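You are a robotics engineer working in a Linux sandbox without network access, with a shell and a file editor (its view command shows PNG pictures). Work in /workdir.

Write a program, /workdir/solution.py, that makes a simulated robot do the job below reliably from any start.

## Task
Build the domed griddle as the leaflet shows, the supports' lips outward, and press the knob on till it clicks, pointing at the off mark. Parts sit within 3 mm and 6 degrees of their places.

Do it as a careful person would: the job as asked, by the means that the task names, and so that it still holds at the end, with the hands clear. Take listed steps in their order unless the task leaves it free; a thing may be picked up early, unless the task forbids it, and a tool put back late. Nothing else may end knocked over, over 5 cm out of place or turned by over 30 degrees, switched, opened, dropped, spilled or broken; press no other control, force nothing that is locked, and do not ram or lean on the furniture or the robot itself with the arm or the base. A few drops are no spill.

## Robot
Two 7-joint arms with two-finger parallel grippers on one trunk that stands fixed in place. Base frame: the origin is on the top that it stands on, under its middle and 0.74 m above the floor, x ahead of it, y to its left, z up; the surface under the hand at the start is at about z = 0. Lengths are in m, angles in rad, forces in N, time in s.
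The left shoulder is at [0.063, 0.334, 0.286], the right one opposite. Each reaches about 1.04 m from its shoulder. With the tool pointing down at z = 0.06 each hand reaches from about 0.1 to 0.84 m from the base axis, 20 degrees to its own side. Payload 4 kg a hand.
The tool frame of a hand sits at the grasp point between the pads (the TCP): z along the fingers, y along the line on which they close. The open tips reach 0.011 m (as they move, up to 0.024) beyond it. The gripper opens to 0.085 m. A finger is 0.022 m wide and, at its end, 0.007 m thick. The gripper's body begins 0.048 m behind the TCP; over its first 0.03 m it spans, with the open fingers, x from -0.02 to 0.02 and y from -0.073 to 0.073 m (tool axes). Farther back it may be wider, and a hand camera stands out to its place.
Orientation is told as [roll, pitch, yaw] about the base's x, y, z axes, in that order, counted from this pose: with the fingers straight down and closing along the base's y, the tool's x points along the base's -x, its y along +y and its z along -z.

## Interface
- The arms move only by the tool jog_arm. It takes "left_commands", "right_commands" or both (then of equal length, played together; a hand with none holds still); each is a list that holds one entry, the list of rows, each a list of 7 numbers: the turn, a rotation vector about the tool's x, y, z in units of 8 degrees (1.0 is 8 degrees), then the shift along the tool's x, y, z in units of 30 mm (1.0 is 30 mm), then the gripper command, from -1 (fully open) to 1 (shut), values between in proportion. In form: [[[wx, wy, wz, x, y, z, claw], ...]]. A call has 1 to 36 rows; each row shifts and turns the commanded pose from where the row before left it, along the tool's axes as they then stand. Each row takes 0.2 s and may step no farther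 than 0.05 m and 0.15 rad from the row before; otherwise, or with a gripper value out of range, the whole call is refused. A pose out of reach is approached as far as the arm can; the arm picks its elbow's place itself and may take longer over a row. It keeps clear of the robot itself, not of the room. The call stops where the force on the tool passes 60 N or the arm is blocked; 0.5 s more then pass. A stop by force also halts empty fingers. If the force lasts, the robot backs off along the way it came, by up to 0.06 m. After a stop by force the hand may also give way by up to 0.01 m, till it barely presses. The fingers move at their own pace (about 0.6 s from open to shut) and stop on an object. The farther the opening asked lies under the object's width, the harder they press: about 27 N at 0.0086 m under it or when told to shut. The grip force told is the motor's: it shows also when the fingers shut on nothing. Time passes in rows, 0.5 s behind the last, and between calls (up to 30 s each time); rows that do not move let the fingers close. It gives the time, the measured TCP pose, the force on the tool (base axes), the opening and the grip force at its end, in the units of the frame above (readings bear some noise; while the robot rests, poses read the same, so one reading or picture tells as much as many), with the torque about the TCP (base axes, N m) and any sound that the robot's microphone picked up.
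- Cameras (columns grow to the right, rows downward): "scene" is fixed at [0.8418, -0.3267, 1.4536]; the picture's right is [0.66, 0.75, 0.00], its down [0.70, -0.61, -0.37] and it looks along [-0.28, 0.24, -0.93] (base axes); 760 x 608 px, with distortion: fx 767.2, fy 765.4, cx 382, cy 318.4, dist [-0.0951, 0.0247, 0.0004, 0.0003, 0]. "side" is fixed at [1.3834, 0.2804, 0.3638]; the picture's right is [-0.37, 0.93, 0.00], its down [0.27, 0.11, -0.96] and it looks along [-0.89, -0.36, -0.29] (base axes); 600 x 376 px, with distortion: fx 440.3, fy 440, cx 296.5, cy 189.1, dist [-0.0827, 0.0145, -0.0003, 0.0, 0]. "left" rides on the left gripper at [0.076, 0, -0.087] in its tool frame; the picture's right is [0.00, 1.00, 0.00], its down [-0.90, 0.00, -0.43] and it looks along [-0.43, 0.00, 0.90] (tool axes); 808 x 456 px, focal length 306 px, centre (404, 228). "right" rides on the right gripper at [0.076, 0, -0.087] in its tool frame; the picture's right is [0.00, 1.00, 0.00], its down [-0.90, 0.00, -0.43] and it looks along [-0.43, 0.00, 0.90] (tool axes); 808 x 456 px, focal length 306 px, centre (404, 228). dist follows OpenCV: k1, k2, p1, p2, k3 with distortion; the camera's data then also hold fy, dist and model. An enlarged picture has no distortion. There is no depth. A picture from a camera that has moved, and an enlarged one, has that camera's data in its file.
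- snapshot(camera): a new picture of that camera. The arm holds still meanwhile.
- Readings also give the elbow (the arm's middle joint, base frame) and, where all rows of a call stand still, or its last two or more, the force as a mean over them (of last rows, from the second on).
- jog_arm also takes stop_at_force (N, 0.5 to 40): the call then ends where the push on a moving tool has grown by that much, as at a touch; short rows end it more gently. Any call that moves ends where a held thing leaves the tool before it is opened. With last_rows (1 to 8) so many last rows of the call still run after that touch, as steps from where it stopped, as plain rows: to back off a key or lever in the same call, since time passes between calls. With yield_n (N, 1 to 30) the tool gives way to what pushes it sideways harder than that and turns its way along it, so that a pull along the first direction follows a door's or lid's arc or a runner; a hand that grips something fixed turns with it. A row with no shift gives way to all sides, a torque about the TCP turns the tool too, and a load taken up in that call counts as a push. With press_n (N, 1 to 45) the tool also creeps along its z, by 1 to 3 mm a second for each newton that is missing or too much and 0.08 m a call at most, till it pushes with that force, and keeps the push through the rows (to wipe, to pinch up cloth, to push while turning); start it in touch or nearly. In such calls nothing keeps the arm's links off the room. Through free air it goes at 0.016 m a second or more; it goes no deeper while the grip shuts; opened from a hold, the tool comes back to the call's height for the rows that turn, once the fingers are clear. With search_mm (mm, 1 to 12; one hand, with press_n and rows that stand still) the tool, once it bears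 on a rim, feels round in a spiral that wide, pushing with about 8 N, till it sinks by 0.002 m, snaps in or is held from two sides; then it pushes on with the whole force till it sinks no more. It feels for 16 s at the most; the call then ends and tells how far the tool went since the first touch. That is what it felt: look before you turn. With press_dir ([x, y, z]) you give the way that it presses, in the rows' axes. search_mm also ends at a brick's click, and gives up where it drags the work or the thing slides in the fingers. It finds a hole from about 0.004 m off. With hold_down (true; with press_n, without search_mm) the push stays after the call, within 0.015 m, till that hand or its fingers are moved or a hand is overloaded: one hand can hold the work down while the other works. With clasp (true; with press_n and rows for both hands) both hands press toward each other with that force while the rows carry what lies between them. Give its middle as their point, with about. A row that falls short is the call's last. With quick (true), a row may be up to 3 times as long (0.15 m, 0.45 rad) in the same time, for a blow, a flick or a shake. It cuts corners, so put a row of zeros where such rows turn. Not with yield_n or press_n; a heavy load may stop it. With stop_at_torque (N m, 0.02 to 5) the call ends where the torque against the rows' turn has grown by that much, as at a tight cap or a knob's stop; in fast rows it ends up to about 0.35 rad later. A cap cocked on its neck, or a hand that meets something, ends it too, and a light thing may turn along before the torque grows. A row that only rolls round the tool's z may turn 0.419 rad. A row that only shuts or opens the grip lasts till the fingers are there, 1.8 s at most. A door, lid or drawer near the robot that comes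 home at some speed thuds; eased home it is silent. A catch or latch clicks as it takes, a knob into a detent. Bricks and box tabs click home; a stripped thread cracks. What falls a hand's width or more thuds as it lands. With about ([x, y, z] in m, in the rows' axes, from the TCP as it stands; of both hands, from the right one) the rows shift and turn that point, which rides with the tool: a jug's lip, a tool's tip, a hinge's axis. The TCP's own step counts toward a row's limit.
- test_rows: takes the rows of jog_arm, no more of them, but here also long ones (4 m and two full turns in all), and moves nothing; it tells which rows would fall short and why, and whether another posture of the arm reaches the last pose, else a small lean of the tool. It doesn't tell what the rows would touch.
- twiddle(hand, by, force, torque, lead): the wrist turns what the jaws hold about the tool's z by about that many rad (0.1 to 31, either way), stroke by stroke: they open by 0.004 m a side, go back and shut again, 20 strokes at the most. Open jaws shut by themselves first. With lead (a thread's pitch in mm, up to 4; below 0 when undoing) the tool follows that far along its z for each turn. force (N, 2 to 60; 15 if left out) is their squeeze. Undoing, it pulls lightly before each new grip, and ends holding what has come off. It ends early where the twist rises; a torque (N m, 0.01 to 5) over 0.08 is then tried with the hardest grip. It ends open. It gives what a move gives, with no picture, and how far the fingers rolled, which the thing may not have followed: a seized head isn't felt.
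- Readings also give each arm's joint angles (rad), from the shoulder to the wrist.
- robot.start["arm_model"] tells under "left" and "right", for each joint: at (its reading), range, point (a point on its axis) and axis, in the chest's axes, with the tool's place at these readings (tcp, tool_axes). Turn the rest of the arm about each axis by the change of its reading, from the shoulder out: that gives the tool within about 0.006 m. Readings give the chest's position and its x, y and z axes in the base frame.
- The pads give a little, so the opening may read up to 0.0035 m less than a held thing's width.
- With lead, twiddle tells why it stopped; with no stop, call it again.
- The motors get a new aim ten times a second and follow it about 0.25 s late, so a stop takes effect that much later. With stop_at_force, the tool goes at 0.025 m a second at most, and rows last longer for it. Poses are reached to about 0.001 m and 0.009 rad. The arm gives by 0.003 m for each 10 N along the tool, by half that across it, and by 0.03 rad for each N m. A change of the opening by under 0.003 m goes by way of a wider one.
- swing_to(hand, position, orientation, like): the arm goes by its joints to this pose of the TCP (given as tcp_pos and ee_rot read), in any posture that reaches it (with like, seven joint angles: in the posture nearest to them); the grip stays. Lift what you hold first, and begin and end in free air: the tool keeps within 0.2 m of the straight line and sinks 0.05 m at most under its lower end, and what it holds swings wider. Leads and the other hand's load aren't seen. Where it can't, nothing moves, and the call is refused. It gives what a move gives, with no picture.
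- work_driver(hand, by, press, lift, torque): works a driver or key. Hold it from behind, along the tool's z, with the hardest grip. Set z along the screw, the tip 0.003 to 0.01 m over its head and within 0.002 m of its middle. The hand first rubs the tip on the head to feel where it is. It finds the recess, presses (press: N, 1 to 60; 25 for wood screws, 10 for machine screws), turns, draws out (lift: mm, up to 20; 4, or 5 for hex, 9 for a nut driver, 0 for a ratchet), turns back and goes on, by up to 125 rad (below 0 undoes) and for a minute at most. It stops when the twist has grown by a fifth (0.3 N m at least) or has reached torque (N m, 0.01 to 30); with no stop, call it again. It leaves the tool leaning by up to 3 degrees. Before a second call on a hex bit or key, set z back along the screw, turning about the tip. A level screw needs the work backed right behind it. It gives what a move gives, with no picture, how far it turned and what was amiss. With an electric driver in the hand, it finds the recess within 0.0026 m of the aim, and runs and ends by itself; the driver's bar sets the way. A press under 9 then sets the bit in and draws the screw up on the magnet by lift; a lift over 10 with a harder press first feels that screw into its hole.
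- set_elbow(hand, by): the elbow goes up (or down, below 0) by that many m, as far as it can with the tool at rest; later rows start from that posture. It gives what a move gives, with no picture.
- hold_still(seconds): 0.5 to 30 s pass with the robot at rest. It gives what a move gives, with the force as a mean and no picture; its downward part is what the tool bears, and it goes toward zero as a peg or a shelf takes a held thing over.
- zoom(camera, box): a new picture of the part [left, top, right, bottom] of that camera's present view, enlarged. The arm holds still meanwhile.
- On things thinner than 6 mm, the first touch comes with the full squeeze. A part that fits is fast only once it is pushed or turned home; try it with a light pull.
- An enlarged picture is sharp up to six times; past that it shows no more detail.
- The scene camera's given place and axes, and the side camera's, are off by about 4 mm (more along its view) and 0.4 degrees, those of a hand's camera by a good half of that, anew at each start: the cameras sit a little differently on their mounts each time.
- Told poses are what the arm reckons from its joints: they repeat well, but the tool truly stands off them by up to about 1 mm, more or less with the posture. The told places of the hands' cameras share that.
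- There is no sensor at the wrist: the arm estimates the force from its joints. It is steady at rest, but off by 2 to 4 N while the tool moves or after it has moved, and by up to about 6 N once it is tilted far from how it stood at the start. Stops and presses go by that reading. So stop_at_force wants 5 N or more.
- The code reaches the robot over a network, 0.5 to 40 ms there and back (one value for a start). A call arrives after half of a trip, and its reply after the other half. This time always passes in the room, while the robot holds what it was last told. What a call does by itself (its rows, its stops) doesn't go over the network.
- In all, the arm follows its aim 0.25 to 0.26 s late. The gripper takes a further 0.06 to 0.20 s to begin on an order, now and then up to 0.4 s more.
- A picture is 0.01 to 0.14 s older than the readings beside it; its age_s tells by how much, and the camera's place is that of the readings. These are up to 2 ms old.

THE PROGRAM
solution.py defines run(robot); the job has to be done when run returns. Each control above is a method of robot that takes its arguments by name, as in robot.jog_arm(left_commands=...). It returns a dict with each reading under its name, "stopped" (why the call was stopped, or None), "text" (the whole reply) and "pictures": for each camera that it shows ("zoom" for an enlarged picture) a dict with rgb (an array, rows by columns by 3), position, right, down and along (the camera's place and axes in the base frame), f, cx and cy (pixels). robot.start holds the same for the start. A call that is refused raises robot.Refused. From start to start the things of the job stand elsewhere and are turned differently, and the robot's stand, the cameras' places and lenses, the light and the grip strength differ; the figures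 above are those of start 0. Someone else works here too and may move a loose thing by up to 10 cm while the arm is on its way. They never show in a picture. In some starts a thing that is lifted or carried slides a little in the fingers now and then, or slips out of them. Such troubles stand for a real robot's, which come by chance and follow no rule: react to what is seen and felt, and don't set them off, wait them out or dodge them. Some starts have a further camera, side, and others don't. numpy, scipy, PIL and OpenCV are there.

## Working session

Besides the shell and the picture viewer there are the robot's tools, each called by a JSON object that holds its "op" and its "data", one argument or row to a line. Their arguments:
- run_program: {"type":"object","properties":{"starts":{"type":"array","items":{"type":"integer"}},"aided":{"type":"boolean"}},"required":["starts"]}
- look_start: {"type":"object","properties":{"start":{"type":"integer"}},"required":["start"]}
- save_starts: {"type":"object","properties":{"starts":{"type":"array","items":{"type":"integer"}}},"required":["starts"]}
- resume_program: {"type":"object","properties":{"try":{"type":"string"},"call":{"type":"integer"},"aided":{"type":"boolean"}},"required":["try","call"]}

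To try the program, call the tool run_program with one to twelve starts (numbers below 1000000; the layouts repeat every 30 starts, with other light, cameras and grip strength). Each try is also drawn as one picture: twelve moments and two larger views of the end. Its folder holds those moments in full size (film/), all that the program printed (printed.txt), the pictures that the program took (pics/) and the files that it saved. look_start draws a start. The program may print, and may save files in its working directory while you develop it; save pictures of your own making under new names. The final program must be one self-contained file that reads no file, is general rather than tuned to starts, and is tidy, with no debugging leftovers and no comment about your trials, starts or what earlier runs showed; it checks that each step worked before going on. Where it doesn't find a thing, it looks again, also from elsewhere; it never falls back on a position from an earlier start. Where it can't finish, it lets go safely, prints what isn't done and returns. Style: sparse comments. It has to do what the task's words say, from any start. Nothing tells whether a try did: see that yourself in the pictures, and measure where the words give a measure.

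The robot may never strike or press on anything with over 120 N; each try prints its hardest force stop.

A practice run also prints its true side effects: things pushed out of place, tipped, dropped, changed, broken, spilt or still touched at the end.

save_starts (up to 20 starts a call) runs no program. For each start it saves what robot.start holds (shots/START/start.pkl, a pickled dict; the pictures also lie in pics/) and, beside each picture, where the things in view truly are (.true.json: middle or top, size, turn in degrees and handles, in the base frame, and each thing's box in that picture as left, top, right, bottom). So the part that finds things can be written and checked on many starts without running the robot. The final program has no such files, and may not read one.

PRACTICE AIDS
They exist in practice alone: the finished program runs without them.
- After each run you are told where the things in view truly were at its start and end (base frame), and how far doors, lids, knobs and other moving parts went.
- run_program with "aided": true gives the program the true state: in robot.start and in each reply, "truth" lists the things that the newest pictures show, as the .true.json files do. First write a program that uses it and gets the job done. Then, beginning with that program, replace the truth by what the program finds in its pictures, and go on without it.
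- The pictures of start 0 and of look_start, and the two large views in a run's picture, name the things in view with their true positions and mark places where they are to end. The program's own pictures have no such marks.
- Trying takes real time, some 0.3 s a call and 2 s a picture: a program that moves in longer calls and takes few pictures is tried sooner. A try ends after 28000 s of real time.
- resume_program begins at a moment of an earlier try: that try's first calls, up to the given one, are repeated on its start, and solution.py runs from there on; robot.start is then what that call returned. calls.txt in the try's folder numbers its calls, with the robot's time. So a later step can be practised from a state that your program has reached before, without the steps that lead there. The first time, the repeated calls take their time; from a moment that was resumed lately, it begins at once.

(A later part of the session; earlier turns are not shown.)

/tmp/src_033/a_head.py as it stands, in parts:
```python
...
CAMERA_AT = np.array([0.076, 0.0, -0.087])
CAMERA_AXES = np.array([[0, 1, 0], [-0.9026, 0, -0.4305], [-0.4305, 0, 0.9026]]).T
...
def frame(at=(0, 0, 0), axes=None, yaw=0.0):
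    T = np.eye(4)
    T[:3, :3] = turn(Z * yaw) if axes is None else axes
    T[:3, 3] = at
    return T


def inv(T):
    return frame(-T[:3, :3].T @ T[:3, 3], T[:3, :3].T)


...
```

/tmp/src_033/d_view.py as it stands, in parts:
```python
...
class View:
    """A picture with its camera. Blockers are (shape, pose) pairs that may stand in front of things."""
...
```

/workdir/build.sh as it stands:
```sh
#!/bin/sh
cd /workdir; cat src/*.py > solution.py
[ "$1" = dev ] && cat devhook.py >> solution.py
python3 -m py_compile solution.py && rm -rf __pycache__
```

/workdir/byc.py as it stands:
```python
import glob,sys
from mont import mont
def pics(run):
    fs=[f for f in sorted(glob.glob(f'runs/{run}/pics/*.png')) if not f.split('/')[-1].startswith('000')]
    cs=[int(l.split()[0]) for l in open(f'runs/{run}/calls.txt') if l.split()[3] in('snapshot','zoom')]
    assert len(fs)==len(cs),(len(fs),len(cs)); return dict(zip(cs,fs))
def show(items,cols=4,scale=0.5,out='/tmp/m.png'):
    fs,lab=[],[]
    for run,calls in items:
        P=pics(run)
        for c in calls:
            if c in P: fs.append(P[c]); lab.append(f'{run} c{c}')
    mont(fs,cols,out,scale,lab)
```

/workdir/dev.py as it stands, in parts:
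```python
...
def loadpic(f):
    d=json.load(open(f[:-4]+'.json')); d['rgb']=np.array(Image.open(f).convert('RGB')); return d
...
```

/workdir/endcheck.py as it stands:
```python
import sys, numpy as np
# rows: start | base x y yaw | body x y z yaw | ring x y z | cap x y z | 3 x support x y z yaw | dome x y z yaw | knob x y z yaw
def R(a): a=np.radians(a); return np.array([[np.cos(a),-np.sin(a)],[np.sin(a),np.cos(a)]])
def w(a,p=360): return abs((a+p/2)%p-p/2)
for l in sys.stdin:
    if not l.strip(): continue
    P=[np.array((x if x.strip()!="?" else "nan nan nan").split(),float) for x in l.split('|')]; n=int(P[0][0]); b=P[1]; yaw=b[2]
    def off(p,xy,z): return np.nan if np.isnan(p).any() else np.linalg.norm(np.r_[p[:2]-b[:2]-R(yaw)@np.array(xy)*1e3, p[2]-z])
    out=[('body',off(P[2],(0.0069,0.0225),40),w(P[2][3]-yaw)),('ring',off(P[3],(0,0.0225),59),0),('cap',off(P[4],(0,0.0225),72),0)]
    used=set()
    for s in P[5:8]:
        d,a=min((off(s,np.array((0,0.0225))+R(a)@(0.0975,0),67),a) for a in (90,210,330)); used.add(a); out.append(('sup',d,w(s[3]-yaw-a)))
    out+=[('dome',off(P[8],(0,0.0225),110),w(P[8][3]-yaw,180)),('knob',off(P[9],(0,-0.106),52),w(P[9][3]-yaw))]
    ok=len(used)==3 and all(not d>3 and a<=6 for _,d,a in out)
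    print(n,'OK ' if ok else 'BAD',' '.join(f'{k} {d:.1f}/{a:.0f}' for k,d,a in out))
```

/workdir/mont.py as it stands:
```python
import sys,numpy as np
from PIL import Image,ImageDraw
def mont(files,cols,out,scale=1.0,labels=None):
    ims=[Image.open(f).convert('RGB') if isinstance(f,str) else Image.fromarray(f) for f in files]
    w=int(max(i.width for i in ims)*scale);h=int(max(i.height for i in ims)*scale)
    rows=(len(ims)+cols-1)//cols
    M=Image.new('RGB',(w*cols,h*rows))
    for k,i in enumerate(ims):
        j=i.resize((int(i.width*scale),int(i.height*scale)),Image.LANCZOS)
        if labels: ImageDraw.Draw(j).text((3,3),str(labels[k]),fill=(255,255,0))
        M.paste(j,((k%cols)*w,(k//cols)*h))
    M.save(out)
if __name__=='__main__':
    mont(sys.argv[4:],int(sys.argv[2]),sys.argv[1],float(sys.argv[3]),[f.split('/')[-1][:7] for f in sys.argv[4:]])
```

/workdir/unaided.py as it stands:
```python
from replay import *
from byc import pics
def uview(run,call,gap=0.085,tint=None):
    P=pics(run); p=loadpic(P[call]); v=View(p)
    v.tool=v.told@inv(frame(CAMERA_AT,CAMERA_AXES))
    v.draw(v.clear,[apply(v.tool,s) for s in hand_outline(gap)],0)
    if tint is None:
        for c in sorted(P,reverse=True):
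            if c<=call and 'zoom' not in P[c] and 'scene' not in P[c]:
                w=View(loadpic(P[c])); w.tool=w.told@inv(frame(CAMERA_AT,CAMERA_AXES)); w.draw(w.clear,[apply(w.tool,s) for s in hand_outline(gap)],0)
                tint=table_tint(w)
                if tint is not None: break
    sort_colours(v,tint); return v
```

{"op": "resume_program", "data": {
  "try": "034_start163",
  "call": 216,
  "aided": true
}}

```text
start 163: the program ran to its end; ended at 519 s after 88 calls; force stops 0; side effects: none; picture: runs/038_start163/film.png
truly, at the start (base frame, m): griddle base middle [0.573, -0.019, 0.034], turned -162.0 degrees; burner body middle [0.303, 0.015, 0.016], turned 100.0 degrees; flame ring middle [0.117, 0.119, 0.011], turned 54.0 degrees; burner cap middle [-0.003, -0.16, 0.009], turned -158.0 degrees; dome support middle [0.295, -0.115, 0.026], turned -103.0 degrees; dome support middle [0.264, -0.057, 0.026], turned 30.0 degrees; dome support middle [0.211, -0.304, 0.026], turned 174.0 degrees; griddle dome middle [0.883, -0.09, 0.028], turned 93.0 degrees; control knob middle [0.149, -0.064, 0.011], turned 95.0 degrees; leaflet middle [0.519, -0.323, 0.133], turned -175.0 degrees
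truly, at the end (base frame, m): griddle base middle [0.573, -0.019, 0.034], turned -162.0 degrees; burner body middle [0.574, -0.042, 0.04], turned -163.0 degrees; flame ring middle [0.58, -0.04, 0.059], turned 12.0 degrees; burner cap middle [0.581, -0.04, 0.072], turned -81.0 degrees; dome support middle [0.609, -0.133, 0.067], turned -72.0 degrees; dome support middle [0.646, 0.032, 0.067], turned 48.0 degrees; dome support middle [0.485, -0.019, 0.067], turned 168.0 degrees; griddle dome middle [0.58, -0.04, 0.11], turned 17.0 degrees; control knob middle [0.541, 0.082, 0.052], turned -162.0 degrees; leaflet middle [0.519, -0.323, 0.133], turned -175.0 degrees
['stopped', 'text', 'clock', 'chest position', 'chest axes', 'taken', 'truth', 'pictures', 'arm_model']
The griddle is built.
calls 85 clock 518.9
```

View /workdir/runs/034_start173/film.png

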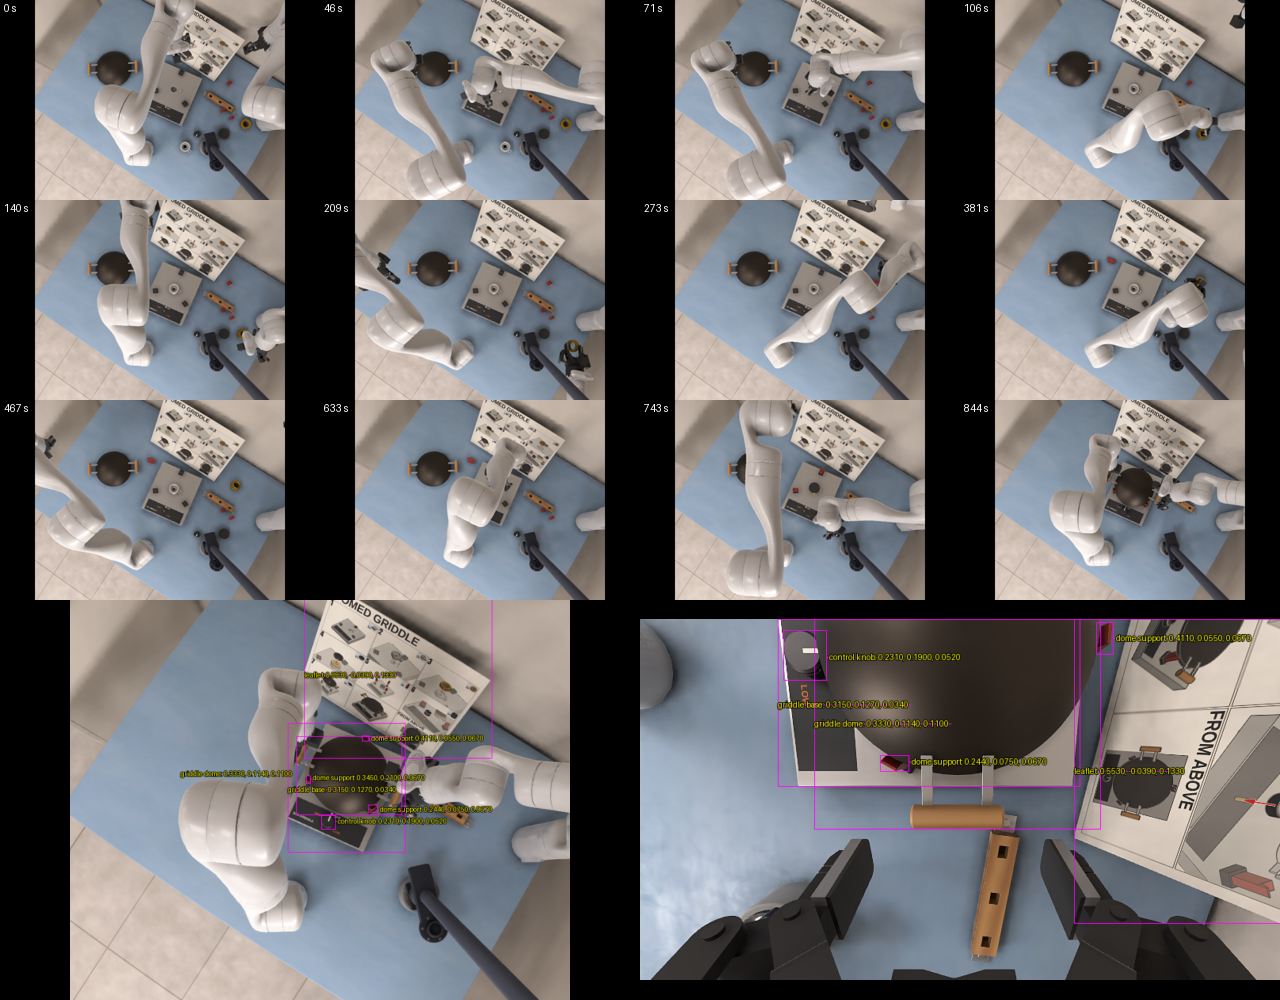

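```bash
cd /workdir && ./build.sh && cp solution.py /tmp/sol_039.py && cp -r src /tmp/src_039 && python3 -c "
from byc import *
show([('034_start173',[44,55,61,71,80,94,102,116,127,139,145,160,168,172,188,197,200,212,218,233])],5,0.38)"; grep -n "zoom" runs/034_start173/calls.txt | awk '{printf "%s ",$1}' | cut -c1-600
```

```text
18:18 21:21 30:30 36:36 41:41 44:44 55:55 61:61 71:71 75:75 80:80 94:94 96:96 102:102 116:116 120:120 127:127 139:139 141:141 145:145 160:160 168:168 172:172 188:188 197:197 200:200 212:212 214:214 218:218 233:233 235:235 239:239 242:242 245:245 254:254 259:259 262:262 266:266 275:275 280:280 283:283 286:286 295:295 302:302 305:305 308:308 318:318 323:323 326:326 330:330 340:340 347:347 352:352 357:357 369:369 376:376 380:380 381:381 382:382 383:383 384:384 387:387 
```

View /tmp/m.png

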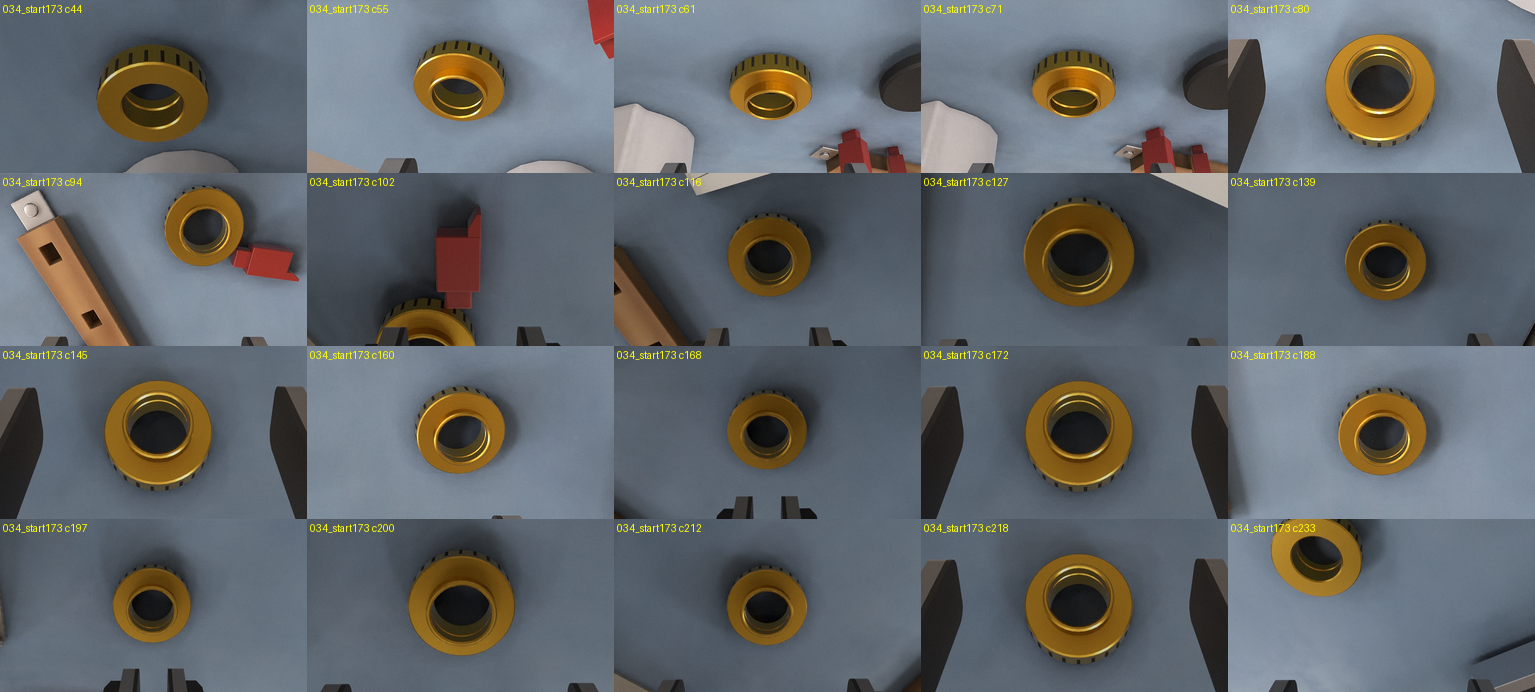

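```bash
cd /workdir && sed -n 116,152p src/h_grips.py; sed -n 140,152p runs/034_start173/calls.txt | cut -c1-200; python3 - <<'EOF'
from unaided import *
P=pics('034_start173')
for c in [44,75,80,96,102,120,127,141,145,172,200,214,218,235]:
    p=loadpic(P[c]); v=View(p); T=v.told@inv(frame(CAMERA_AT,CAMERA_AXES))
    print(c,P[c].split('/')[-1],T[:3,3].round(3),'z',T[:3,2].round(2),'x',T[:3,0].round(2),'y',T[:3,1].round(2))
EOF
```

```text
def open_spots(room, thing):
    """Three points on the table with room round them, the handiest first."""
    points = corners(np.arange(0.15, 0.8, 0.025), np.arange(-0.8, 0.8, 0.025), [0])
    clear = np.min([t.distance(points + 0.012 * Z) for t in room.things if t is not thing] + [room.inland(points)], 0)
    reach = np.linalg.norm(points[:, None] - [arm.shoulder for arm in room.arms.values()], axis=2).min(1)
    cost = (sum(0.4 * np.linalg.norm(points - t.middle, axis=1) for t in (thing, room.one("base")))
            + sum(np.linalg.norm(points - place, axis=1) < 0.1 for place in thing.trail)
            + np.abs(reach - 0.55) - 5 * clear.clip(max=0.11))
    spots = []
    for k in np.argsort(cost):
        if len(spots) < 3 and clear[k] > 0.06 and all(np.linalg.norm(points[k] - spot) > 0.12 for spot in spots):
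            spots.append(points[k])
    return spots


def resting_places(room, thing, roll):
    """Poses in open spots for the part rolled that way; a lying one is to be easy to stand up from them."""
    places = [T for spot in open_spots(room, thing) for T in rests(thing.kind, spot, roll, 45)]
    if not places or abs(places[0][2, 2]) > 0.2:
        return places
    options = sorted(grips(Thing(thing.kind, places[0]), frame()), key=lambda grip: grip.cost)[:4]
    costs = [min((pick.cost for pick in picks(room, thing, T, options, HANDS)), default=99) for T in places]
    return [T for T, cost in zip(places, costs) if cost < min(costs) + 1.5]


def plan_aside(room, thing, hands=HANDS):
    """A move to an open spot of the table that leaves the part as near to upright as one grip can."""
    sides = circle(TIPPED[thing.kind], 0, 4 if thing.kind == "support" else 12) if thing.pose[2, 2] < -0.5 else []
    as_it_is = [np.degrees(turn_vector(thing.pose[:3, :3]))]
    for rolls, least in (([0 * X], 1), (sides, 1), (as_it_is, 1), (as_it_is, 0.55), (as_it_is, 0.25)):
        plans = [plan_move(room, thing, resting_places(room, thing, roll), hands, least) for roll in rolls]
        if any(plans):
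            return min(filter(None, plans), key=lambda plan: plan.cost)
    return None


140 357.5 s swing_to
141 357.5 s zoom
142 362.1 s jog_arm
143 366.9 s swing_to
144 370.0 s swing_to
145 370.1 s zoom
146 371.2 s jog_arm
147 376.2 s jog_arm
148 377.6 s jog_arm
149 379.8 s jog_arm
150 380.8 s jog_arm
151 380.8 s snapshot
152 384.9 s swing_to
44 057_zoom.png [ 0.08 -0.2   0.12] z [-0.15 -0.48 -0.87] x [ 0.25  0.83 -0.5 ] y [ 0.96 -0.29 -0.  ]
75 097_zoom.png [ 0.04 -0.17  0.13] z [-0.14 -0.26 -0.96] x [ 0.48  0.83 -0.29] y [ 0.87 -0.5   0.  ]
80 103_zoom.png [-0.01 -0.18  0.12] z [ 0.78 -0.38 -0.5 ] x [ 0.45 -0.21  0.87] y [-0.44 -0.9   0.01]
96 124_zoom.png [ 0.3  -0.14  0.13] z [ 0.15 -0.26 -0.95] x [-0.47  0.83 -0.3 ] y [0.87 0.5  0.  ]
102 131_zoom.png [ 0.3  -0.23  0.12] z [-0.  0. -1.] x [ 0.22 -0.98 -0.  ] y [-0.98 -0.22  0.  ]
120 152_zoom.png [ 0.3  -0.14  0.13] z [ 0.15 -0.26 -0.95] x [-0.48  0.83 -0.3 ] y [0.86 0.5  0.  ]
127 160_zoom.png [ 0.31 -0.17  0.12] z [ 0.  0. -1.] x [0.53 0.85 0.  ] y [ 0.85 -0.53  0.  ]
141 175_zoom.png [ 0.3  -0.25  0.13] z [-0.  0. -1.] x [ 0.18 -0.98 -0.  ] y [-0.98 -0.18  0.  ]
145 180_zoom.png [ 0.28 -0.21  0.12] z [ 0.42 -0.76 -0.5 ] x [ 0.24 -0.44  0.86] y [-0.88 -0.48  0.  ]
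172 209_zoom.png [ 0.28 -0.21  0.11] z [ 0.41 -0.76 -0.5 ] x [ 0.24 -0.44  0.87] y [-0.88 -0.48  0.  ]
200 238_zoom.png [ 0.29 -0.23  0.12] z [ 0.  0. -1.] x [ 0.7  -0.72  0.  ] y [-0.72 -0.7  -0.  ]
214 253_zoom.png [ 0.3  -0.25  0.13] z [-0. -0. -1.] x [ 1. -0. -0.] y [-0. -1.  0.]
218 258_zoom.png [ 0.28 -0.21  0.11] z [ 0.43 -0.75 -0.5 ] x [ 0.24 -0.43  0.87] y [-0.87 -0.5  -0.  ]
235 276_zoom.png [0.33 0.4  0.15] z [ 0. -0. -1.] x [ 0.18 -0.98  0.  ] y [-0.98 -0.18 -0.  ]
```

```bash
cd /workdir && ./build.sh && cmp solution.py /tmp/sol_039.py && awk 'length>120' solution.py | wc -l && diff /tmp/sol_033.py solution.py
```

```text
0
1200c1200
< def handle_grips(side):
---
> def handle_grips(side, steep):
1206d1205
<         tool = frame(HANDLE * [side, 1, 1] + (0.011 - tip_of(width)) * axes[:, 2], axes)
1208,1209c1207,1212
<         if (SHAPES["dome"].distance(apply(tool, centres)) - radii).min() > 0.003:
<             found.append(Plan(tool=tool, width=width, opening=opening, cost=np.radians(tilt) ** 2))
---
>         # Leaning steeply along the handle, a finger fits between the struts only with a corner of its tip.
>         for edge, bite in [(0, 0.011), (0.0045, 0.0075), (0.006, 0.011)][:3 if steep and yaw % 180 else 1]:
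>             tool = frame(HANDLE * [side, 1, 1] + axes @ [edge * np.sign(tilt), 0, bite - tip_of(width)], axes)
>             if (SHAPES["dome"].distance(apply(tool, centres)) - radii).min() > 0.003:
>                 found.append(Plan(tool=tool, width=width, opening=opening, cost=np.radians(tilt) ** 2))
>                 break
1213c1216
< def follow(room, hand, dome, side, path):
---
> def follow(room, hand, dome, side, path, steep=False):
1215c1218
<     arm, options = room.arms[hand], handle_grips(side)
---
>     arm, options = room.arms[hand], handle_grips(side, steep)
1280c1283
<                     for hand in HANDS for side in (1, -1) for way in follow(room, hand, dome, side, path)]
---
>                     for hand in HANDS for side in (1, -1) for way in follow(room, hand, dome, side, path, True)]
```

{"op": "run_program", "data": {
  "starts": [174,175,176,177,178,183,188,192,193,197,201,203],
  "aided": false
}}

```text
start 174: the program ran to its end; ended at 423 s after 255 calls; force stops 0; side effects: none; picture: runs/039_start174/film.png
truly, at the start (base frame, m): griddle base middle [0.318, 0.141, 0.034], turned -133.0 degrees; burner body middle [0.073, 0.078, 0.016], turned -90.0 degrees; flame ring middle [0.055, -0.089, 0.011], turned -127.0 degrees; burner cap middle [0.207, -0.293, 0.009], turned 48.0 degrees; dome support middle [0.258, -0.074, 0.031], turned -135.0 degrees; dome support middle [0.315, -0.187, 0.026], turned 100.0 degrees; dome support middle [0.252, -0.187, 0.026], turned -95.0 degrees; griddle dome middle [0.558, 0.347, 0.028], turned -139.0 degrees; control knob middle [0.212, 0.024, 0.011], turned -127.0 degrees; leaflet middle [0.517, -0.027, 0.133], turned -135.0 degrees
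truly, at the end (base frame, m): griddle base middle [0.318, 0.141, 0.034], turned -133.0 degrees; burner body middle [0.329, 0.121, 0.04], turned -133.0 degrees; flame ring middle [0.333, 0.126, 0.059], turned -76.0 degrees; burner cap middle [0.334, 0.126, 0.072], turned 48.0 degrees; dome support middle [0.242, 0.097, 0.067], turned -163.0 degrees; dome support middle [0.356, 0.22, 0.067], turned 77.0 degrees; dome support middle [0.406, 0.06, 0.067], turned -43.0 degrees; griddle dome middle [0.334, 0.126, 0.11], turned -133.0 degrees; control knob middle [0.24, 0.213, 0.052], turned -133.0 degrees; leaflet middle [0.517, -0.027, 0.133], turned -135.0 degrees
Trouble: the knob slipped out of the fingers
The griddle is built.

start 175: the program ran to its end; ended at 464 s after 268 calls; force stops 0; side effects: none; picture: runs/039_start175/film.png
truly, at the start (base frame, m): griddle base middle [0.513, 0.031, 0.034], turned 92.0 degrees; burner body middle [0.245, 0.009, 0.016], turned -103.0 degrees; flame ring middle [0.066, -0.229, 0.011], turned -79.0 degrees; burner cap middle [0.372, -0.138, 0.009], turned 88.0 degrees; dome support middle [0.28, -0.185, 0.031], turned -180.0 degrees; dome support middle [0.307, -0.128, 0.026], turned 126.0 degrees; dome support middle [0.086, -0.145, 0.026], turned -107.0 degrees; griddle dome middle [0.851, 0.073, 0.028], turned -39.0 degrees; control knob middle [0.248, -0.083, 0.011], turned 177.0 degrees; leaflet middle [0.577, -0.328, 0.133], turned 177.0 degrees
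truly, at the end (base frame, m): griddle base middle [0.513, 0.031, 0.034], turned 92.0 degrees; burner body middle [0.49, 0.037, 0.04], turned 92.0 degrees; flame ring middle [0.49, 0.03, 0.059], turned 170.0 degrees; burner cap middle [0.49, 0.03, 0.072], turned 118.0 degrees; dome support middle [0.536, 0.116, 0.067], turned 62.0 degrees; dome support middle [0.394, 0.026, 0.067], turned -177.0 degrees; dome support middle [0.542, -0.052, 0.067], turned -58.0 degrees; griddle dome middle [0.491, 0.028, 0.11], turned -87.0 degrees; control knob middle [0.618, 0.035, 0.052], turned 92.0 degrees; leaflet middle [0.577, -0.328, 0.133], turned 177.0 degrees
Trouble: the dome may not sit right
The griddle is built.

start 176: the program ran to its end; ended at 354 s after 206 calls; force stops 0; side effects: none; picture: runs/039_start176/film.png
truly, at the start (base frame, m): griddle base middle [0.297, 0.178, 0.034], turned 89.0 degrees; burner body middle [0.224, -0.16, 0.016], turned 18.0 degrees; flame ring middle [0.506, -0.295, 0.011], turned -138.0 degrees; burner cap middle [0.331, -0.164, 0.009], turned -80.0 degrees; dome support middle [0.365, -0.098, 0.011], turned -151.0 degrees; dome support middle [0.538, -0.163, 0.026], turned -102.0 degrees; dome support middle [0.603, -0.186, 0.026], turned 61.0 degrees; griddle dome middle [0.289, 0.469, 0.028], turned 101.0 degrees; control knob middle [0.248, -0.056, 0.011], turned -55.0 degrees; leaflet middle [0.592, 0.098, 0.133], turned -95.0 degrees
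truly, at the end (base frame, m): griddle base middle [0.297, 0.178, 0.034], turned 89.0 degrees; burner body middle [0.274, 0.185, 0.04], turned 90.0 degrees; flame ring middle [0.274, 0.178, 0.059], turned -35.0 degrees; burner cap middle [0.274, 0.178, 0.072], turned -83.0 degrees; dome support middle [0.324, 0.261, 0.067], turned 59.0 degrees; dome support middle [0.322, 0.093, 0.067], turned -61.0 degrees; dome support middle [0.178, 0.179, 0.067], turned 179.0 degrees; griddle dome middle [0.274, 0.177, 0.11], turned 89.0 degrees; control knob middle [0.402, 0.176, 0.052], turned 90.0 degrees; leaflet middle [0.592, 0.098, 0.133], turned -95.0 degrees
The griddle is built.

start 177: the program ran to its end; ended at 382 s after 231 calls; force stops 0; side effects: none; picture: runs/039_start177/film.png
truly, at the start (base frame, m): griddle base middle [0.372, 0.183, 0.034], turned -118.0 degrees; burner body middle [0.592, -0.148, 0.016], turned 20.0 degrees; flame ring middle [0.104, -0.05, 0.011], turned 143.0 degrees; burner cap middle [0.411, -0.208, 0.009], turned -5.0 degrees; dome support middle [0.538, -0.038, 0.026], turned 41.0 degrees; dome support middle [0.515, -0.079, 0.026], turned 115.0 degrees; dome support middle [0.636, -0.084, 0.026], turned 108.0 degrees; griddle dome middle [0.346, 0.571, 0.028], turned -174.0 degrees; control knob middle [0.264, -0.022, 0.011], turned -52.0 degrees; leaflet middle [0.671, 0.21, 0.133], turned -89.0 degrees
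truly, at the end (base frame, m): griddle base middle [0.372, 0.183, 0.034], turned -118.0 degrees; burner body middle [0.388, 0.166, 0.04], turned -119.0 degrees; flame ring middle [0.392, 0.172, 0.059], turned -170.0 degrees; burner cap middle [0.392, 0.172, 0.072], turned -32.0 degrees; dome support middle [0.388, 0.27, 0.067], turned 92.0 degrees; dome support middle [0.477, 0.127, 0.067], turned -28.0 degrees; dome support middle [0.309, 0.121, 0.067], turned -148.0 degrees; griddle dome middle [0.392, 0.173, 0.11], turned -118.0 degrees; control knob middle [0.279, 0.232, 0.052], turned -118.0 degrees; leaflet middle [0.671, 0.21, 0.133], turned -89.0 degrees
The griddle is built.

start 178: the program ran to its end; ended at 549 s after 304 calls; force stops 0; side effects: none; picture: runs/039_start178/film.png
truly, at the start (base frame, m): griddle base middle [0.287, 0.179, 0.034], turned 170.0 degrees; burner body middle [0.487, 0.117, 0.016], turned -114.0 degrees; flame ring middle [0.236, -0.255, 0.011], turned 56.0 degrees; burner cap middle [0.416, -0.357, 0.009], turned 93.0 degrees; dome support middle [0.485, -0.12, 0.031], turned -90.0 degrees; dome support middle [0.639, -0.124, 0.026], turned -24.0 degrees; dome support middle [0.703, -0.126, 0.026], turned -171.0 degrees; griddle dome middle [0.375, 0.497, 0.028], turned 18.0 degrees; control knob middle [0.354, -0.159, 0.011], turned 162.0 degrees; leaflet middle [0.662, 0.143, 0.133], turned -88.0 degrees
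truly, at the end (base frame, m): griddle base middle [0.287, 0.179, 0.034], turned 170.0 degrees; burner body middle [0.276, 0.158, 0.04], turned 170.0 degrees; flame ring middle [0.283, 0.157, 0.059], turned 15.0 degrees; burner cap middle [0.283, 0.157, 0.072], turned 173.0 degrees; dome support middle [0.266, 0.061, 0.067], turned -100.0 degrees; dome support middle [0.209, 0.22, 0.067], turned 139.0 degrees; dome support middle [0.375, 0.19, 0.067], turned 20.0 degrees; griddle dome middle [0.283, 0.156, 0.11], turned -10.0 degrees; control knob middle [0.306, 0.283, 0.052], turned 170.0 degrees; leaflet middle [0.662, 0.145, 0.133], turned -88.0 degrees
Trouble: the body isn't gripped
Trouble: the body isn't where it was
Trouble: the ring slipped out of the fingers
Trouble: the support slipped out of the fingers
Trouble: the dome slipped out of the fingers
The griddle is built.

start 183: the program ran to its end; ended at 395 s after 242 calls; force stops 0; side effects: none; picture: runs/039_start183/film.png
truly, at the start (base frame, m): griddle base middle [0.39, 0.12, 0.034], turned -94.0 degrees; burner body middle [0.22, -0.096, 0.016], turned 167.0 degrees; flame ring middle [0.269, -0.206, 0.011], turned 115.0 degrees; burner cap middle [0.501, -0.363, 0.009], turned -54.0 degrees; dome support middle [0.485, -0.12, 0.031], turned -90.0 degrees; dome support middle [0.528, -0.175, 0.011], turned 1.0 degrees; dome support middle [0.436, -0.277, 0.011], turned -110.0 degrees; griddle dome middle [0.384, 0.473, 0.028], turned 108.0 degrees; control knob middle [0.417, -0.177, 0.011], turned 16.0 degrees; leaflet middle [0.657, 0.029, 0.133], turned -91.0 degrees
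truly, at the end (base frame, m): griddle base middle [0.39, 0.12, 0.034], turned -94.0 degrees; burner cap middle [0.412, 0.118, 0.072], turned 47.0 degrees; dome support middle [0.357, 0.038, 0.067], turned -124.0 degrees; dome support middle [0.509, 0.112, 0.067], turned -4.0 degrees; dome support middle [0.37, 0.206, 0.067], turned 116.0 degrees; griddle dome middle [0.413, 0.118, 0.11], turned 86.0 degrees; control knob middle [0.285, 0.128, 0.052], turned -93.0 degrees; leaflet middle [0.657, 0.029, 0.133], turned -91.0 degrees
Trouble: the dome has moved
The griddle is built.

start 188: the program ran to its end; ended at 367 s after 235 calls; force stops 0; side effects: none; picture: runs/039_start188/film.png
truly, at the start (base frame, m): griddle base middle [0.542, 0.021, 0.034], turned -175.0 degrees; burner body middle [0.16, 0.141, 0.016], turned -134.0 degrees; flame ring middle [0.285, 0.094, 0.011], turned 72.0 degrees; burner cap middle [0.348, -0.068, 0.009], turned -137.0 degrees; dome support middle [0.262, -0.028, 0.026], turned -6.0 degrees; dome support middle [0.16, -0.115, 0.026], turned -146.0 degrees; dome support middle [0.108, -0.247, 0.026], turned -117.0 degrees; griddle dome middle [0.848, -0.076, 0.028], turned 93.0 degrees; control knob middle [0.182, -0.066, 0.011], turned -175.0 degrees; leaflet middle [0.565, -0.353, 0.133], turned -176.0 degrees
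truly, at the end (base frame, m): griddle base middle [0.542, 0.021, 0.034], turned -175.0 degrees; burner body middle [0.537, -0.002, 0.04], turned -175.0 degrees; flame ring middle [0.544, -0.001, 0.059], turned 47.0 degrees; burner cap middle [0.544, -0.001, 0.072], turned -102.0 degrees; dome support middle [0.623, 0.054, 0.067], turned 35.0 degrees; dome support middle [0.456, 0.04, 0.067], turned 154.0 degrees; dome support middle [0.552, -0.098, 0.067], turned -86.0 degrees; griddle dome middle [0.544, -0.002, 0.11], turned 5.0 degrees; control knob middle [0.533, 0.126, 0.052], turned -175.0 degrees; leaflet middle [0.565, -0.353, 0.133], turned -176.0 degrees
Trouble: the dome slipped out of the fingers
The griddle is built.

start 192: the program ran to its end; ended at 432 s after 270 calls; force stops 0; side effects: none; picture: runs/039_start192/film.png
truly, at the start (base frame, m): griddle base middle [0.485, -0.014, 0.034], turned 29.0 degrees; burner body middle [0.232, 0.039, 0.016], turned -30.0 degrees; flame ring middle [0.147, -0.061, 0.011], turned -117.0 degrees; burner cap middle [0.248, -0.314, 0.009], turned 104.0 degrees; dome support middle [0.328, -0.242, 0.026], turned -128.0 degrees; dome support middle [0.22, -0.185, 0.031], turned 0.0 degrees; dome support middle [0.108, -0.248, 0.026], turned -104.0 degrees; griddle dome middle [0.862, -0.022, 0.028], turned 178.0 degrees; control knob middle [0.265, -0.084, 0.011], turned -68.0 degrees; leaflet middle [0.575, -0.35, 0.133], turned -176.0 degrees
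truly, at the end (base frame, m): griddle base middle [0.485, -0.014, 0.034], turned 29.0 degrees; burner body middle [0.48, 0.009, 0.04], turned 29.0 degrees; flame ring middle [0.474, 0.006, 0.059], turned -119.0 degrees; burner cap middle [0.474, 0.006, 0.072], turned 149.0 degrees; dome support middle [0.424, -0.077, 0.067], turned -121.0 degrees; dome support middle [0.572, 0.005, 0.067], turned -1.0 degrees; dome support middle [0.427, 0.091, 0.067], turned 119.0 degrees; griddle dome middle [0.474, 0.006, 0.11], turned 29.0 degrees; control knob middle [0.537, -0.106, 0.052], turned 29.0 degrees; leaflet middle [0.575, -0.35, 0.133], turned -176.0 degrees
Trouble: the support slipped out of the fingers
The griddle is built.

start 193: the program ran to its end; ended at 373 s after 228 calls; force stops 0; side effects: none; picture: runs/039_start193/film.png
truly, at the start (base frame, m): griddle base middle [0.573, -0.019, 0.034], turned -162.0 degrees; burner body middle [0.303, 0.015, 0.016], turned 100.0 degrees; flame ring middle [0.117, 0.119, 0.011], turned 54.0 degrees; burner cap middle [-0.003, -0.16, 0.009], turned -158.0 degrees; dome support middle [0.295, -0.115, 0.026], turned -103.0 degrees; dome support middle [0.264, -0.057, 0.026], turned 30.0 degrees; dome support middle [0.211, -0.304, 0.026], turned 174.0 degrees; griddle dome middle [0.883, -0.091, 0.028], turned 93.0 degrees; control knob middle [0.149, -0.064, 0.011], turned 95.0 degrees; leaflet middle [0.518, -0.323, 0.133], turned -175.0 degrees
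truly, at the end (base frame, m): griddle base middle [0.573, -0.019, 0.034], turned -162.0 degrees; burner body middle [0.574, -0.042, 0.04], turned -163.0 degrees; flame ring middle [0.581, -0.04, 0.059], turned 38.0 degrees; burner cap middle [0.58, -0.041, 0.072], turned -79.0 degrees; dome support middle [0.609, -0.133, 0.067], turned -72.0 degrees; dome support middle [0.646, 0.031, 0.067], turned 47.0 degrees; dome support middle [0.485, -0.02, 0.067], turned 167.0 degrees; griddle dome middle [0.58, -0.04, 0.11], turned 17.0 degrees; control knob middle [0.541, 0.082, 0.052], turned -162.0 degrees; leaflet middle [0.518, -0.323, 0.133], turned -175.0 degrees
The griddle is built.

start 197: the program ran to its end; ended at 419 s after 249 calls; force stops 0; side effects: none; picture: runs/039_start197/film.png
truly, at the start (base frame, m): griddle base middle [0.438, 0.095, 0.034], turned 15.0 degrees; burner body middle [0.206, 0.084, 0.016], turned 16.0 degrees; flame ring middle [0.118, 0.025, 0.011], turned 81.0 degrees; burner cap middle [0.078, -0.147, 0.009], turned 37.0 degrees; dome support middle [0.261, -0.112, 0.026], turned -45.0 degrees; dome support middle [0.22, -0.185, 0.031], turned 0.0 degrees; dome support middle [0.228, -0.233, 0.026], turned 72.0 degrees; griddle dome middle [0.887, -0.102, 0.028], turned -75.0 degrees; control knob middle [0.197, -0.006, 0.011], turned -103.0 degrees; leaflet middle [0.494, -0.361, 0.133], turned 178.0 degrees
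truly, at the end (base frame, m): griddle base middle [0.438, 0.095, 0.034], turned 15.0 degrees; burner body middle [0.438, 0.119, 0.04], turned 15.0 degrees; flame ring middle [0.432, 0.117, 0.059], turned 51.0 degrees; burner cap middle [0.431, 0.117, 0.072], turned -49.0 degrees; dome support middle [0.407, 0.211, 0.067], turned 105.0 degrees; dome support middle [0.525, 0.092, 0.067], turned -15.0 degrees; dome support middle [0.363, 0.048, 0.067], turned -135.0 degrees; griddle dome middle [0.432, 0.117, 0.11], turned -165.0 degrees; control knob middle [0.465, -0.007, 0.052], turned 15.0 degrees
Trouble: the cap isn't gripped
Trouble: the cap isn't where it was
The griddle is built.

start 201: the program ran to its end; ended at 378 s after 224 calls; force stops 0; side effects: none; picture: runs/039_start201/film.png
truly, at the start (base frame, m): griddle base middle [0.544, 0.011, 0.034], turned -94.0 degrees; burner body middle [0.317, 0.071, 0.016], turned -138.0 degrees; flame ring middle [0.2, 0.047, 0.011], turned 53.0 degrees; burner cap middle [0.056, -0.104, 0.009], turned 135.0 degrees; dome support middle [0.261, -0.289, 0.026], turned 25.0 degrees; dome support middle [0.22, -0.185, 0.031], turned 0.0 degrees; dome support middle [0.187, -0.293, 0.026], turned -48.0 degrees; griddle dome middle [0.863, 0.029, 0.028], turned 64.0 degrees; control knob middle [0.223, -0.068, 0.011], turned 25.0 degrees; leaflet middle [0.599, -0.286, 0.133], turned -176.0 degrees
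truly, at the end (base frame, m): griddle base middle [0.544, 0.011, 0.034], turned -94.0 degrees; burner body middle [0.565, 0.003, 0.04], turned -94.0 degrees; flame ring middle [0.566, 0.009, 0.059], turned 125.0 degrees; burner cap middle [0.566, 0.009, 0.072], turned -109.0 degrees; dome support middle [0.512, -0.071, 0.067], turned -124.0 degrees; dome support middle [0.524, 0.097, 0.067], turned 115.0 degrees; dome support middle [0.663, 0.003, 0.067], turned -5.0 degrees; griddle dome middle [0.567, 0.009, 0.11], turned 86.0 degrees; control knob middle [0.438, 0.019, 0.052], turned -94.0 degrees; leaflet middle [0.599, -0.286, 0.133], turned -176.0 degrees
Trouble: the dome has moved
The griddle is built.

start 203: the program ran to its end; ended at 360 s after 204 calls; force stops 0; side effects: none; picture: runs/039_start203/film.png
truly, at the start (base frame, m): griddle base middle [0.315, 0.127, 0.034], turned -127.0 degrees; burner body middle [0.022, 0.119, 0.016], turned -146.0 degrees; flame ring middle [0.071, -0.221, 0.011], turned -132.0 degrees; burner cap middle [0.047, -0.096, 0.009], turned -47.0 degrees; dome support middle [0.305, -0.188, 0.026], turned -163.0 degrees; dome support middle [0.119, -0.151, 0.026], turned 109.0 degrees; dome support middle [0.168, -0.117, 0.026], turned 175.0 degrees; griddle dome middle [0.526, 0.41, 0.028], turned 80.0 degrees; control knob middle [0.077, 0.046, 0.011], turned 45.0 degrees; leaflet middle [0.553, -0.039, 0.133], turned -136.0 degrees
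truly, at the end (base frame, m): griddle base middle [0.315, 0.127, 0.034], turned -127.0 degrees; burner body middle [0.328, 0.108, 0.04], turned -127.0 degrees; flame ring middle [0.332, 0.114, 0.059], turned 161.0 degrees; burner cap middle [0.332, 0.114, 0.072], turned -53.0 degrees; dome support middle [0.411, 0.055, 0.067], turned -37.0 degrees; dome support middle [0.244, 0.075, 0.067], turned -157.0 degrees; dome support middle [0.345, 0.21, 0.067], turned 83.0 degrees; griddle dome middle [0.334, 0.113, 0.11], turned 53.0 degrees; control knob middle [0.231, 0.19, 0.052], turned -127.0 degrees; leaflet middle [0.553, -0.039, 0.133], turned -136.0 degrees
The griddle is built.
```

```bash
cd /workdir && cat > /tmp/rows039.txt <<'EOF'
174|318 141 -133|329 121 40 -133|333 126 59|334 126 72|242 97 67 -163|356 220 67 77|406 60 67 -43|334 126 110 -133|240 213 52 -133
175|513 31 92|490 37 40 92|490 30 59|490 30 72|536 116 67 62|394 26 67 -177|542 -52 67 -58|491 28 110 -87|618 35 52 92
176|297 178 89|274 185 40 90|274 178 59|274 178 72|324 261 67 59|322 93 67 -61|178 179 67 179|274 177 110 89|402 176 52 90
177|372 183 -118|388 166 40 -119|392 172 59|392 172 72|388 270 67 92|477 127 67 -28|309 121 67 -148|392 173 110 -118|279 232 52 -118
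178|287 179 170|276 158 40 170|283 157 59|283 157 72|266 61 67 -100|209 220 67 139|375 190 67 20|283 156 110 -10|306 283 52 170
183|390 120 -94|nan nan nan -94|?|412 118 72|357 38 67 -124|509 112 67 -4|370 206 67 116|413 118 110 86|285 128 52 -93
188|542 21 -175|537 -2 40 -175|544 -1 59|544 -1 72|623 54 67 35|456 40 67 154|552 -98 67 -86|544 -2 110 5|533 126 52 -175
192|485 -14 29|480 9 40 29|474 6 59|474 6 72|424 -77 67 -121|572 5 67 -1|427 91 67 119|474 6 110 29|537 -106 52 29
193|573 -19 -162|574 -42 40 -163|581 -40 59|580 -41 72|609 -133 67 -72|646 31 67 47|485 -20 67 167|580 -40 110 17|541 82 52 -162
197|438 95 15|438 119 40 15|432 117 59|431 117 72|407 211 67 105|525 92 67 -15|363 48 67 -135|432 117 110 -165|465 -7 52 15
201|544 11 -94|565 3 40 -94|566 9 59|566 9 72|512 -71 67 -124|524 97 67 115|663 3 67 -5|567 9 110 86|438 19 52 -94
203|315 127 -127|328 108 40 -127|332 114 59|332 114 72|411 55 67 -37|244 75 67 -157|345 210 67 83|334 113 110 53|231 190 52 -127
EOF
python3 endcheck.py < /tmp/rows039.txt; python3 - <<'EOF'
from PIL import Image
import glob,numpy as np
from mont import mont
ds=sorted(glob.glob('runs/039_start*'))
ims=[np.array(Image.open(d+'/film.png').convert('RGB').crop((640,618,1280,982))) for d in ds]
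mont(ims,3,'/tmp/m.png',0.8,[d[-3:] for d in ds])
from byc import pics
P=pics('039_start183'); print([(c,P[c].split('/')[-1]) for c in sorted(P)][8:30])
EOF
```

```text
174 OK  body 0.8/0 ring 1.5/0 cap 0.6/0 sup 0.8/0 sup 0.8/0 sup 0.9/0 dome 0.6/0 knob 0.6/0
175 OK  body 0.3/0 ring 0.6/0 cap 0.6/0 sup 0.4/0 sup 1.2/1 sup 0.5/0 dome 2.3/1 knob 1.0/0
176 OK  body 0.7/1 ring 0.6/0 cap 0.6/0 sup 1.2/0 sup 0.3/0 sup 1.5/0 dome 1.5/0 knob 1.0/1
177 OK  body 0.7/1 ring 0.5/0 cap 0.5/0 sup 0.5/0 sup 1.0/0 sup 0.3/0 dome 0.6/0 knob 1.0/0
178 OK  body 0.3/0 ring 0.2/0 cap 0.2/0 sup 0.2/0 sup 0.8/1 sup 0.3/0 dome 0.8/0 knob 0.7/0
183 OK  body nan/0 ring nan/0 cap 0.6/0 sup 1.0/0 sup 0.8/0 sup 0.3/0 dome 0.7/0 knob 1.0/1
188 OK  body 0.1/0 ring 0.4/0 cap 0.4/0 sup 1.0/0 sup 0.5/1 sup 0.7/1 dome 0.6/0 knob 0.6/0
192 OK  body 0.1/0 ring 0.3/0 cap 0.3/0 sup 0.9/0 sup 1.1/0 sup 0.2/0 dome 0.3/0 knob 0.9/0
193 OK  body 0.8/1 ring 1.1/0 cap 0.6/0 sup 1.1/0 sup 1.3/1 sup 0.4/1 dome 0.4/1 knob 0.8/0
197 OK  body 1.0/0 ring 0.3/0 cap 1.2/0 sup 0.1/0 sup 1.4/0 sup 0.3/0 dome 0.3/0 knob 0.6/0
201 OK  body 1.1/0 ring 0.6/0 cap 0.6/0 sup 0.4/0 sup 0.3/1 sup 0.8/1 dome 0.7/0 knob 0.7/0
203 OK  body 0.8/0 ring 1.1/0 cap 1.1/0 sup 0.3/0 sup 0.9/0 sup 0.3/0 dome 1.1/0 knob 1.0/0
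[(21, '028_zoom.png'), (27, '037_left.png'), (29, '039_left.png'), (30, '040_zoom.png'), (38, '050_left.png'), (39, '051_zoom.png'), (46, '060_zoom.png'), (49, '064_left.png'), (50, '065_zoom.png'), (53, '069_zoom.png'), (59, '076_left.png'), (61, '079_left.png'), (62, '080_zoom.png'), (67, '086_zoom.png'), (69, '088_right.png'), (70, '089_zoom.png'), (73, '093_zoom.png'), (80, '102_right.png'), (82, '104_right.png'), (83, '105_zoom.png'), (89, '112_zoom.png'), (91, '114_right.png')]
```

View /tmp/m.png

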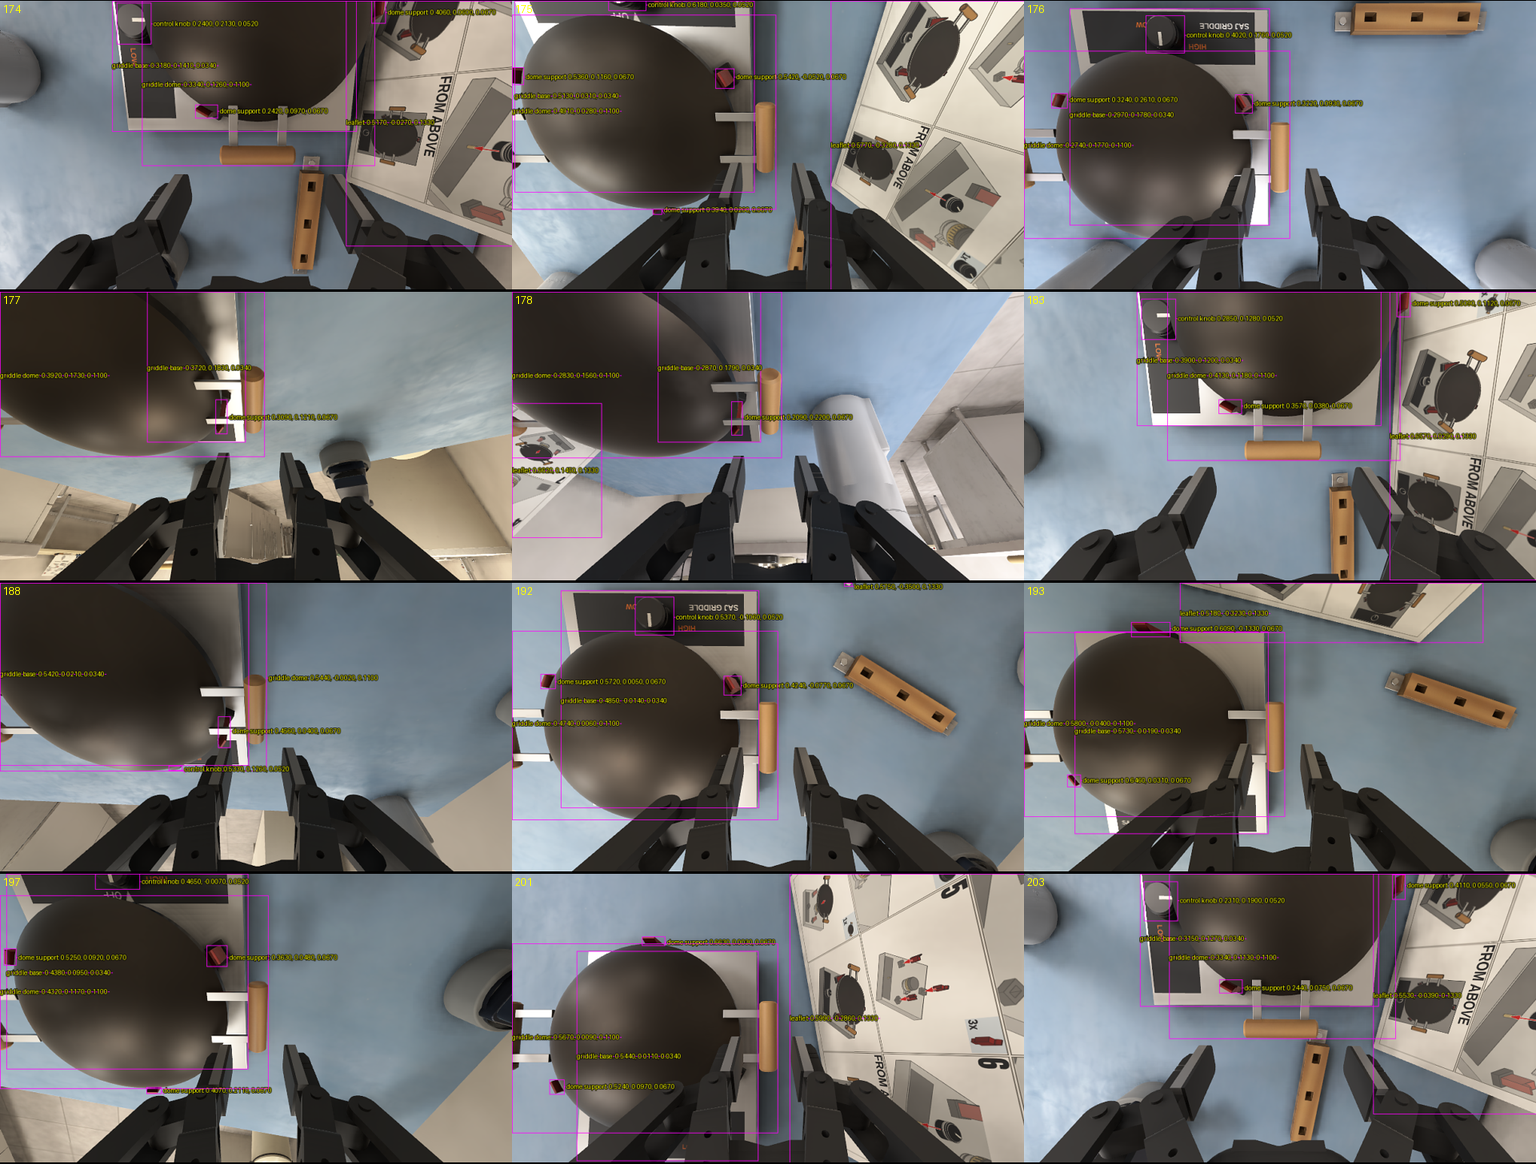

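```bash
cd /workdir && python3 -c "
from byc import *
P=pics('039_start183'); print([(c,P[c].split('/')[-1][4:-4]) for c in sorted(P)][30:])
show([('039_start183',[46,67,89,91])],2,0.7)"; cmp solution.py /tmp/sol_039.py && echo final-is-tested; grep -n "open(\|pickle\|truth" solution.py
```

```text
[(92, 'zoom'), (95, 'zoom'), (101, 'right'), (103, 'right'), (104, 'zoom'), (110, 'zoom'), (112, 'right'), (113, 'zoom'), (115, 'right'), (116, 'zoom'), (119, 'zoom'), (126, 'right'), (128, 'right'), (129, 'zoom'), (134, 'zoom'), (136, 'right'), (137, 'zoom'), (140, 'zoom'), (151, 'right'), (152, 'zoom'), (155, 'zoom'), (162, 'right'), (164, 'right'), (165, 'zoom'), (172, 'zoom'), (174, 'right'), (175, 'zoom'), (178, 'zoom'), (185, 'right'), (187, 'right'), (188, 'zoom'), (195, 'zoom'), (197, 'right'), (198, 'zoom'), (199, 'zoom'), (200, 'zoom'), (201, 'zoom'), (202, 'zoom'), (204, 'left'), (208, 'left'), (209, 'right'), (211, 'right'), (212, 'zoom'), (213, 'zoom'), (214, 'zoom'), (215, 'zoom'), (216, 'zoom'), (218, 'left'), (222, 'left'), (223, 'right'), (229, 'left'), (230, 'right'), (233, 'left'), (234, 'right'), (241, 'left'), (242, 'right')]
final-is-tested
```

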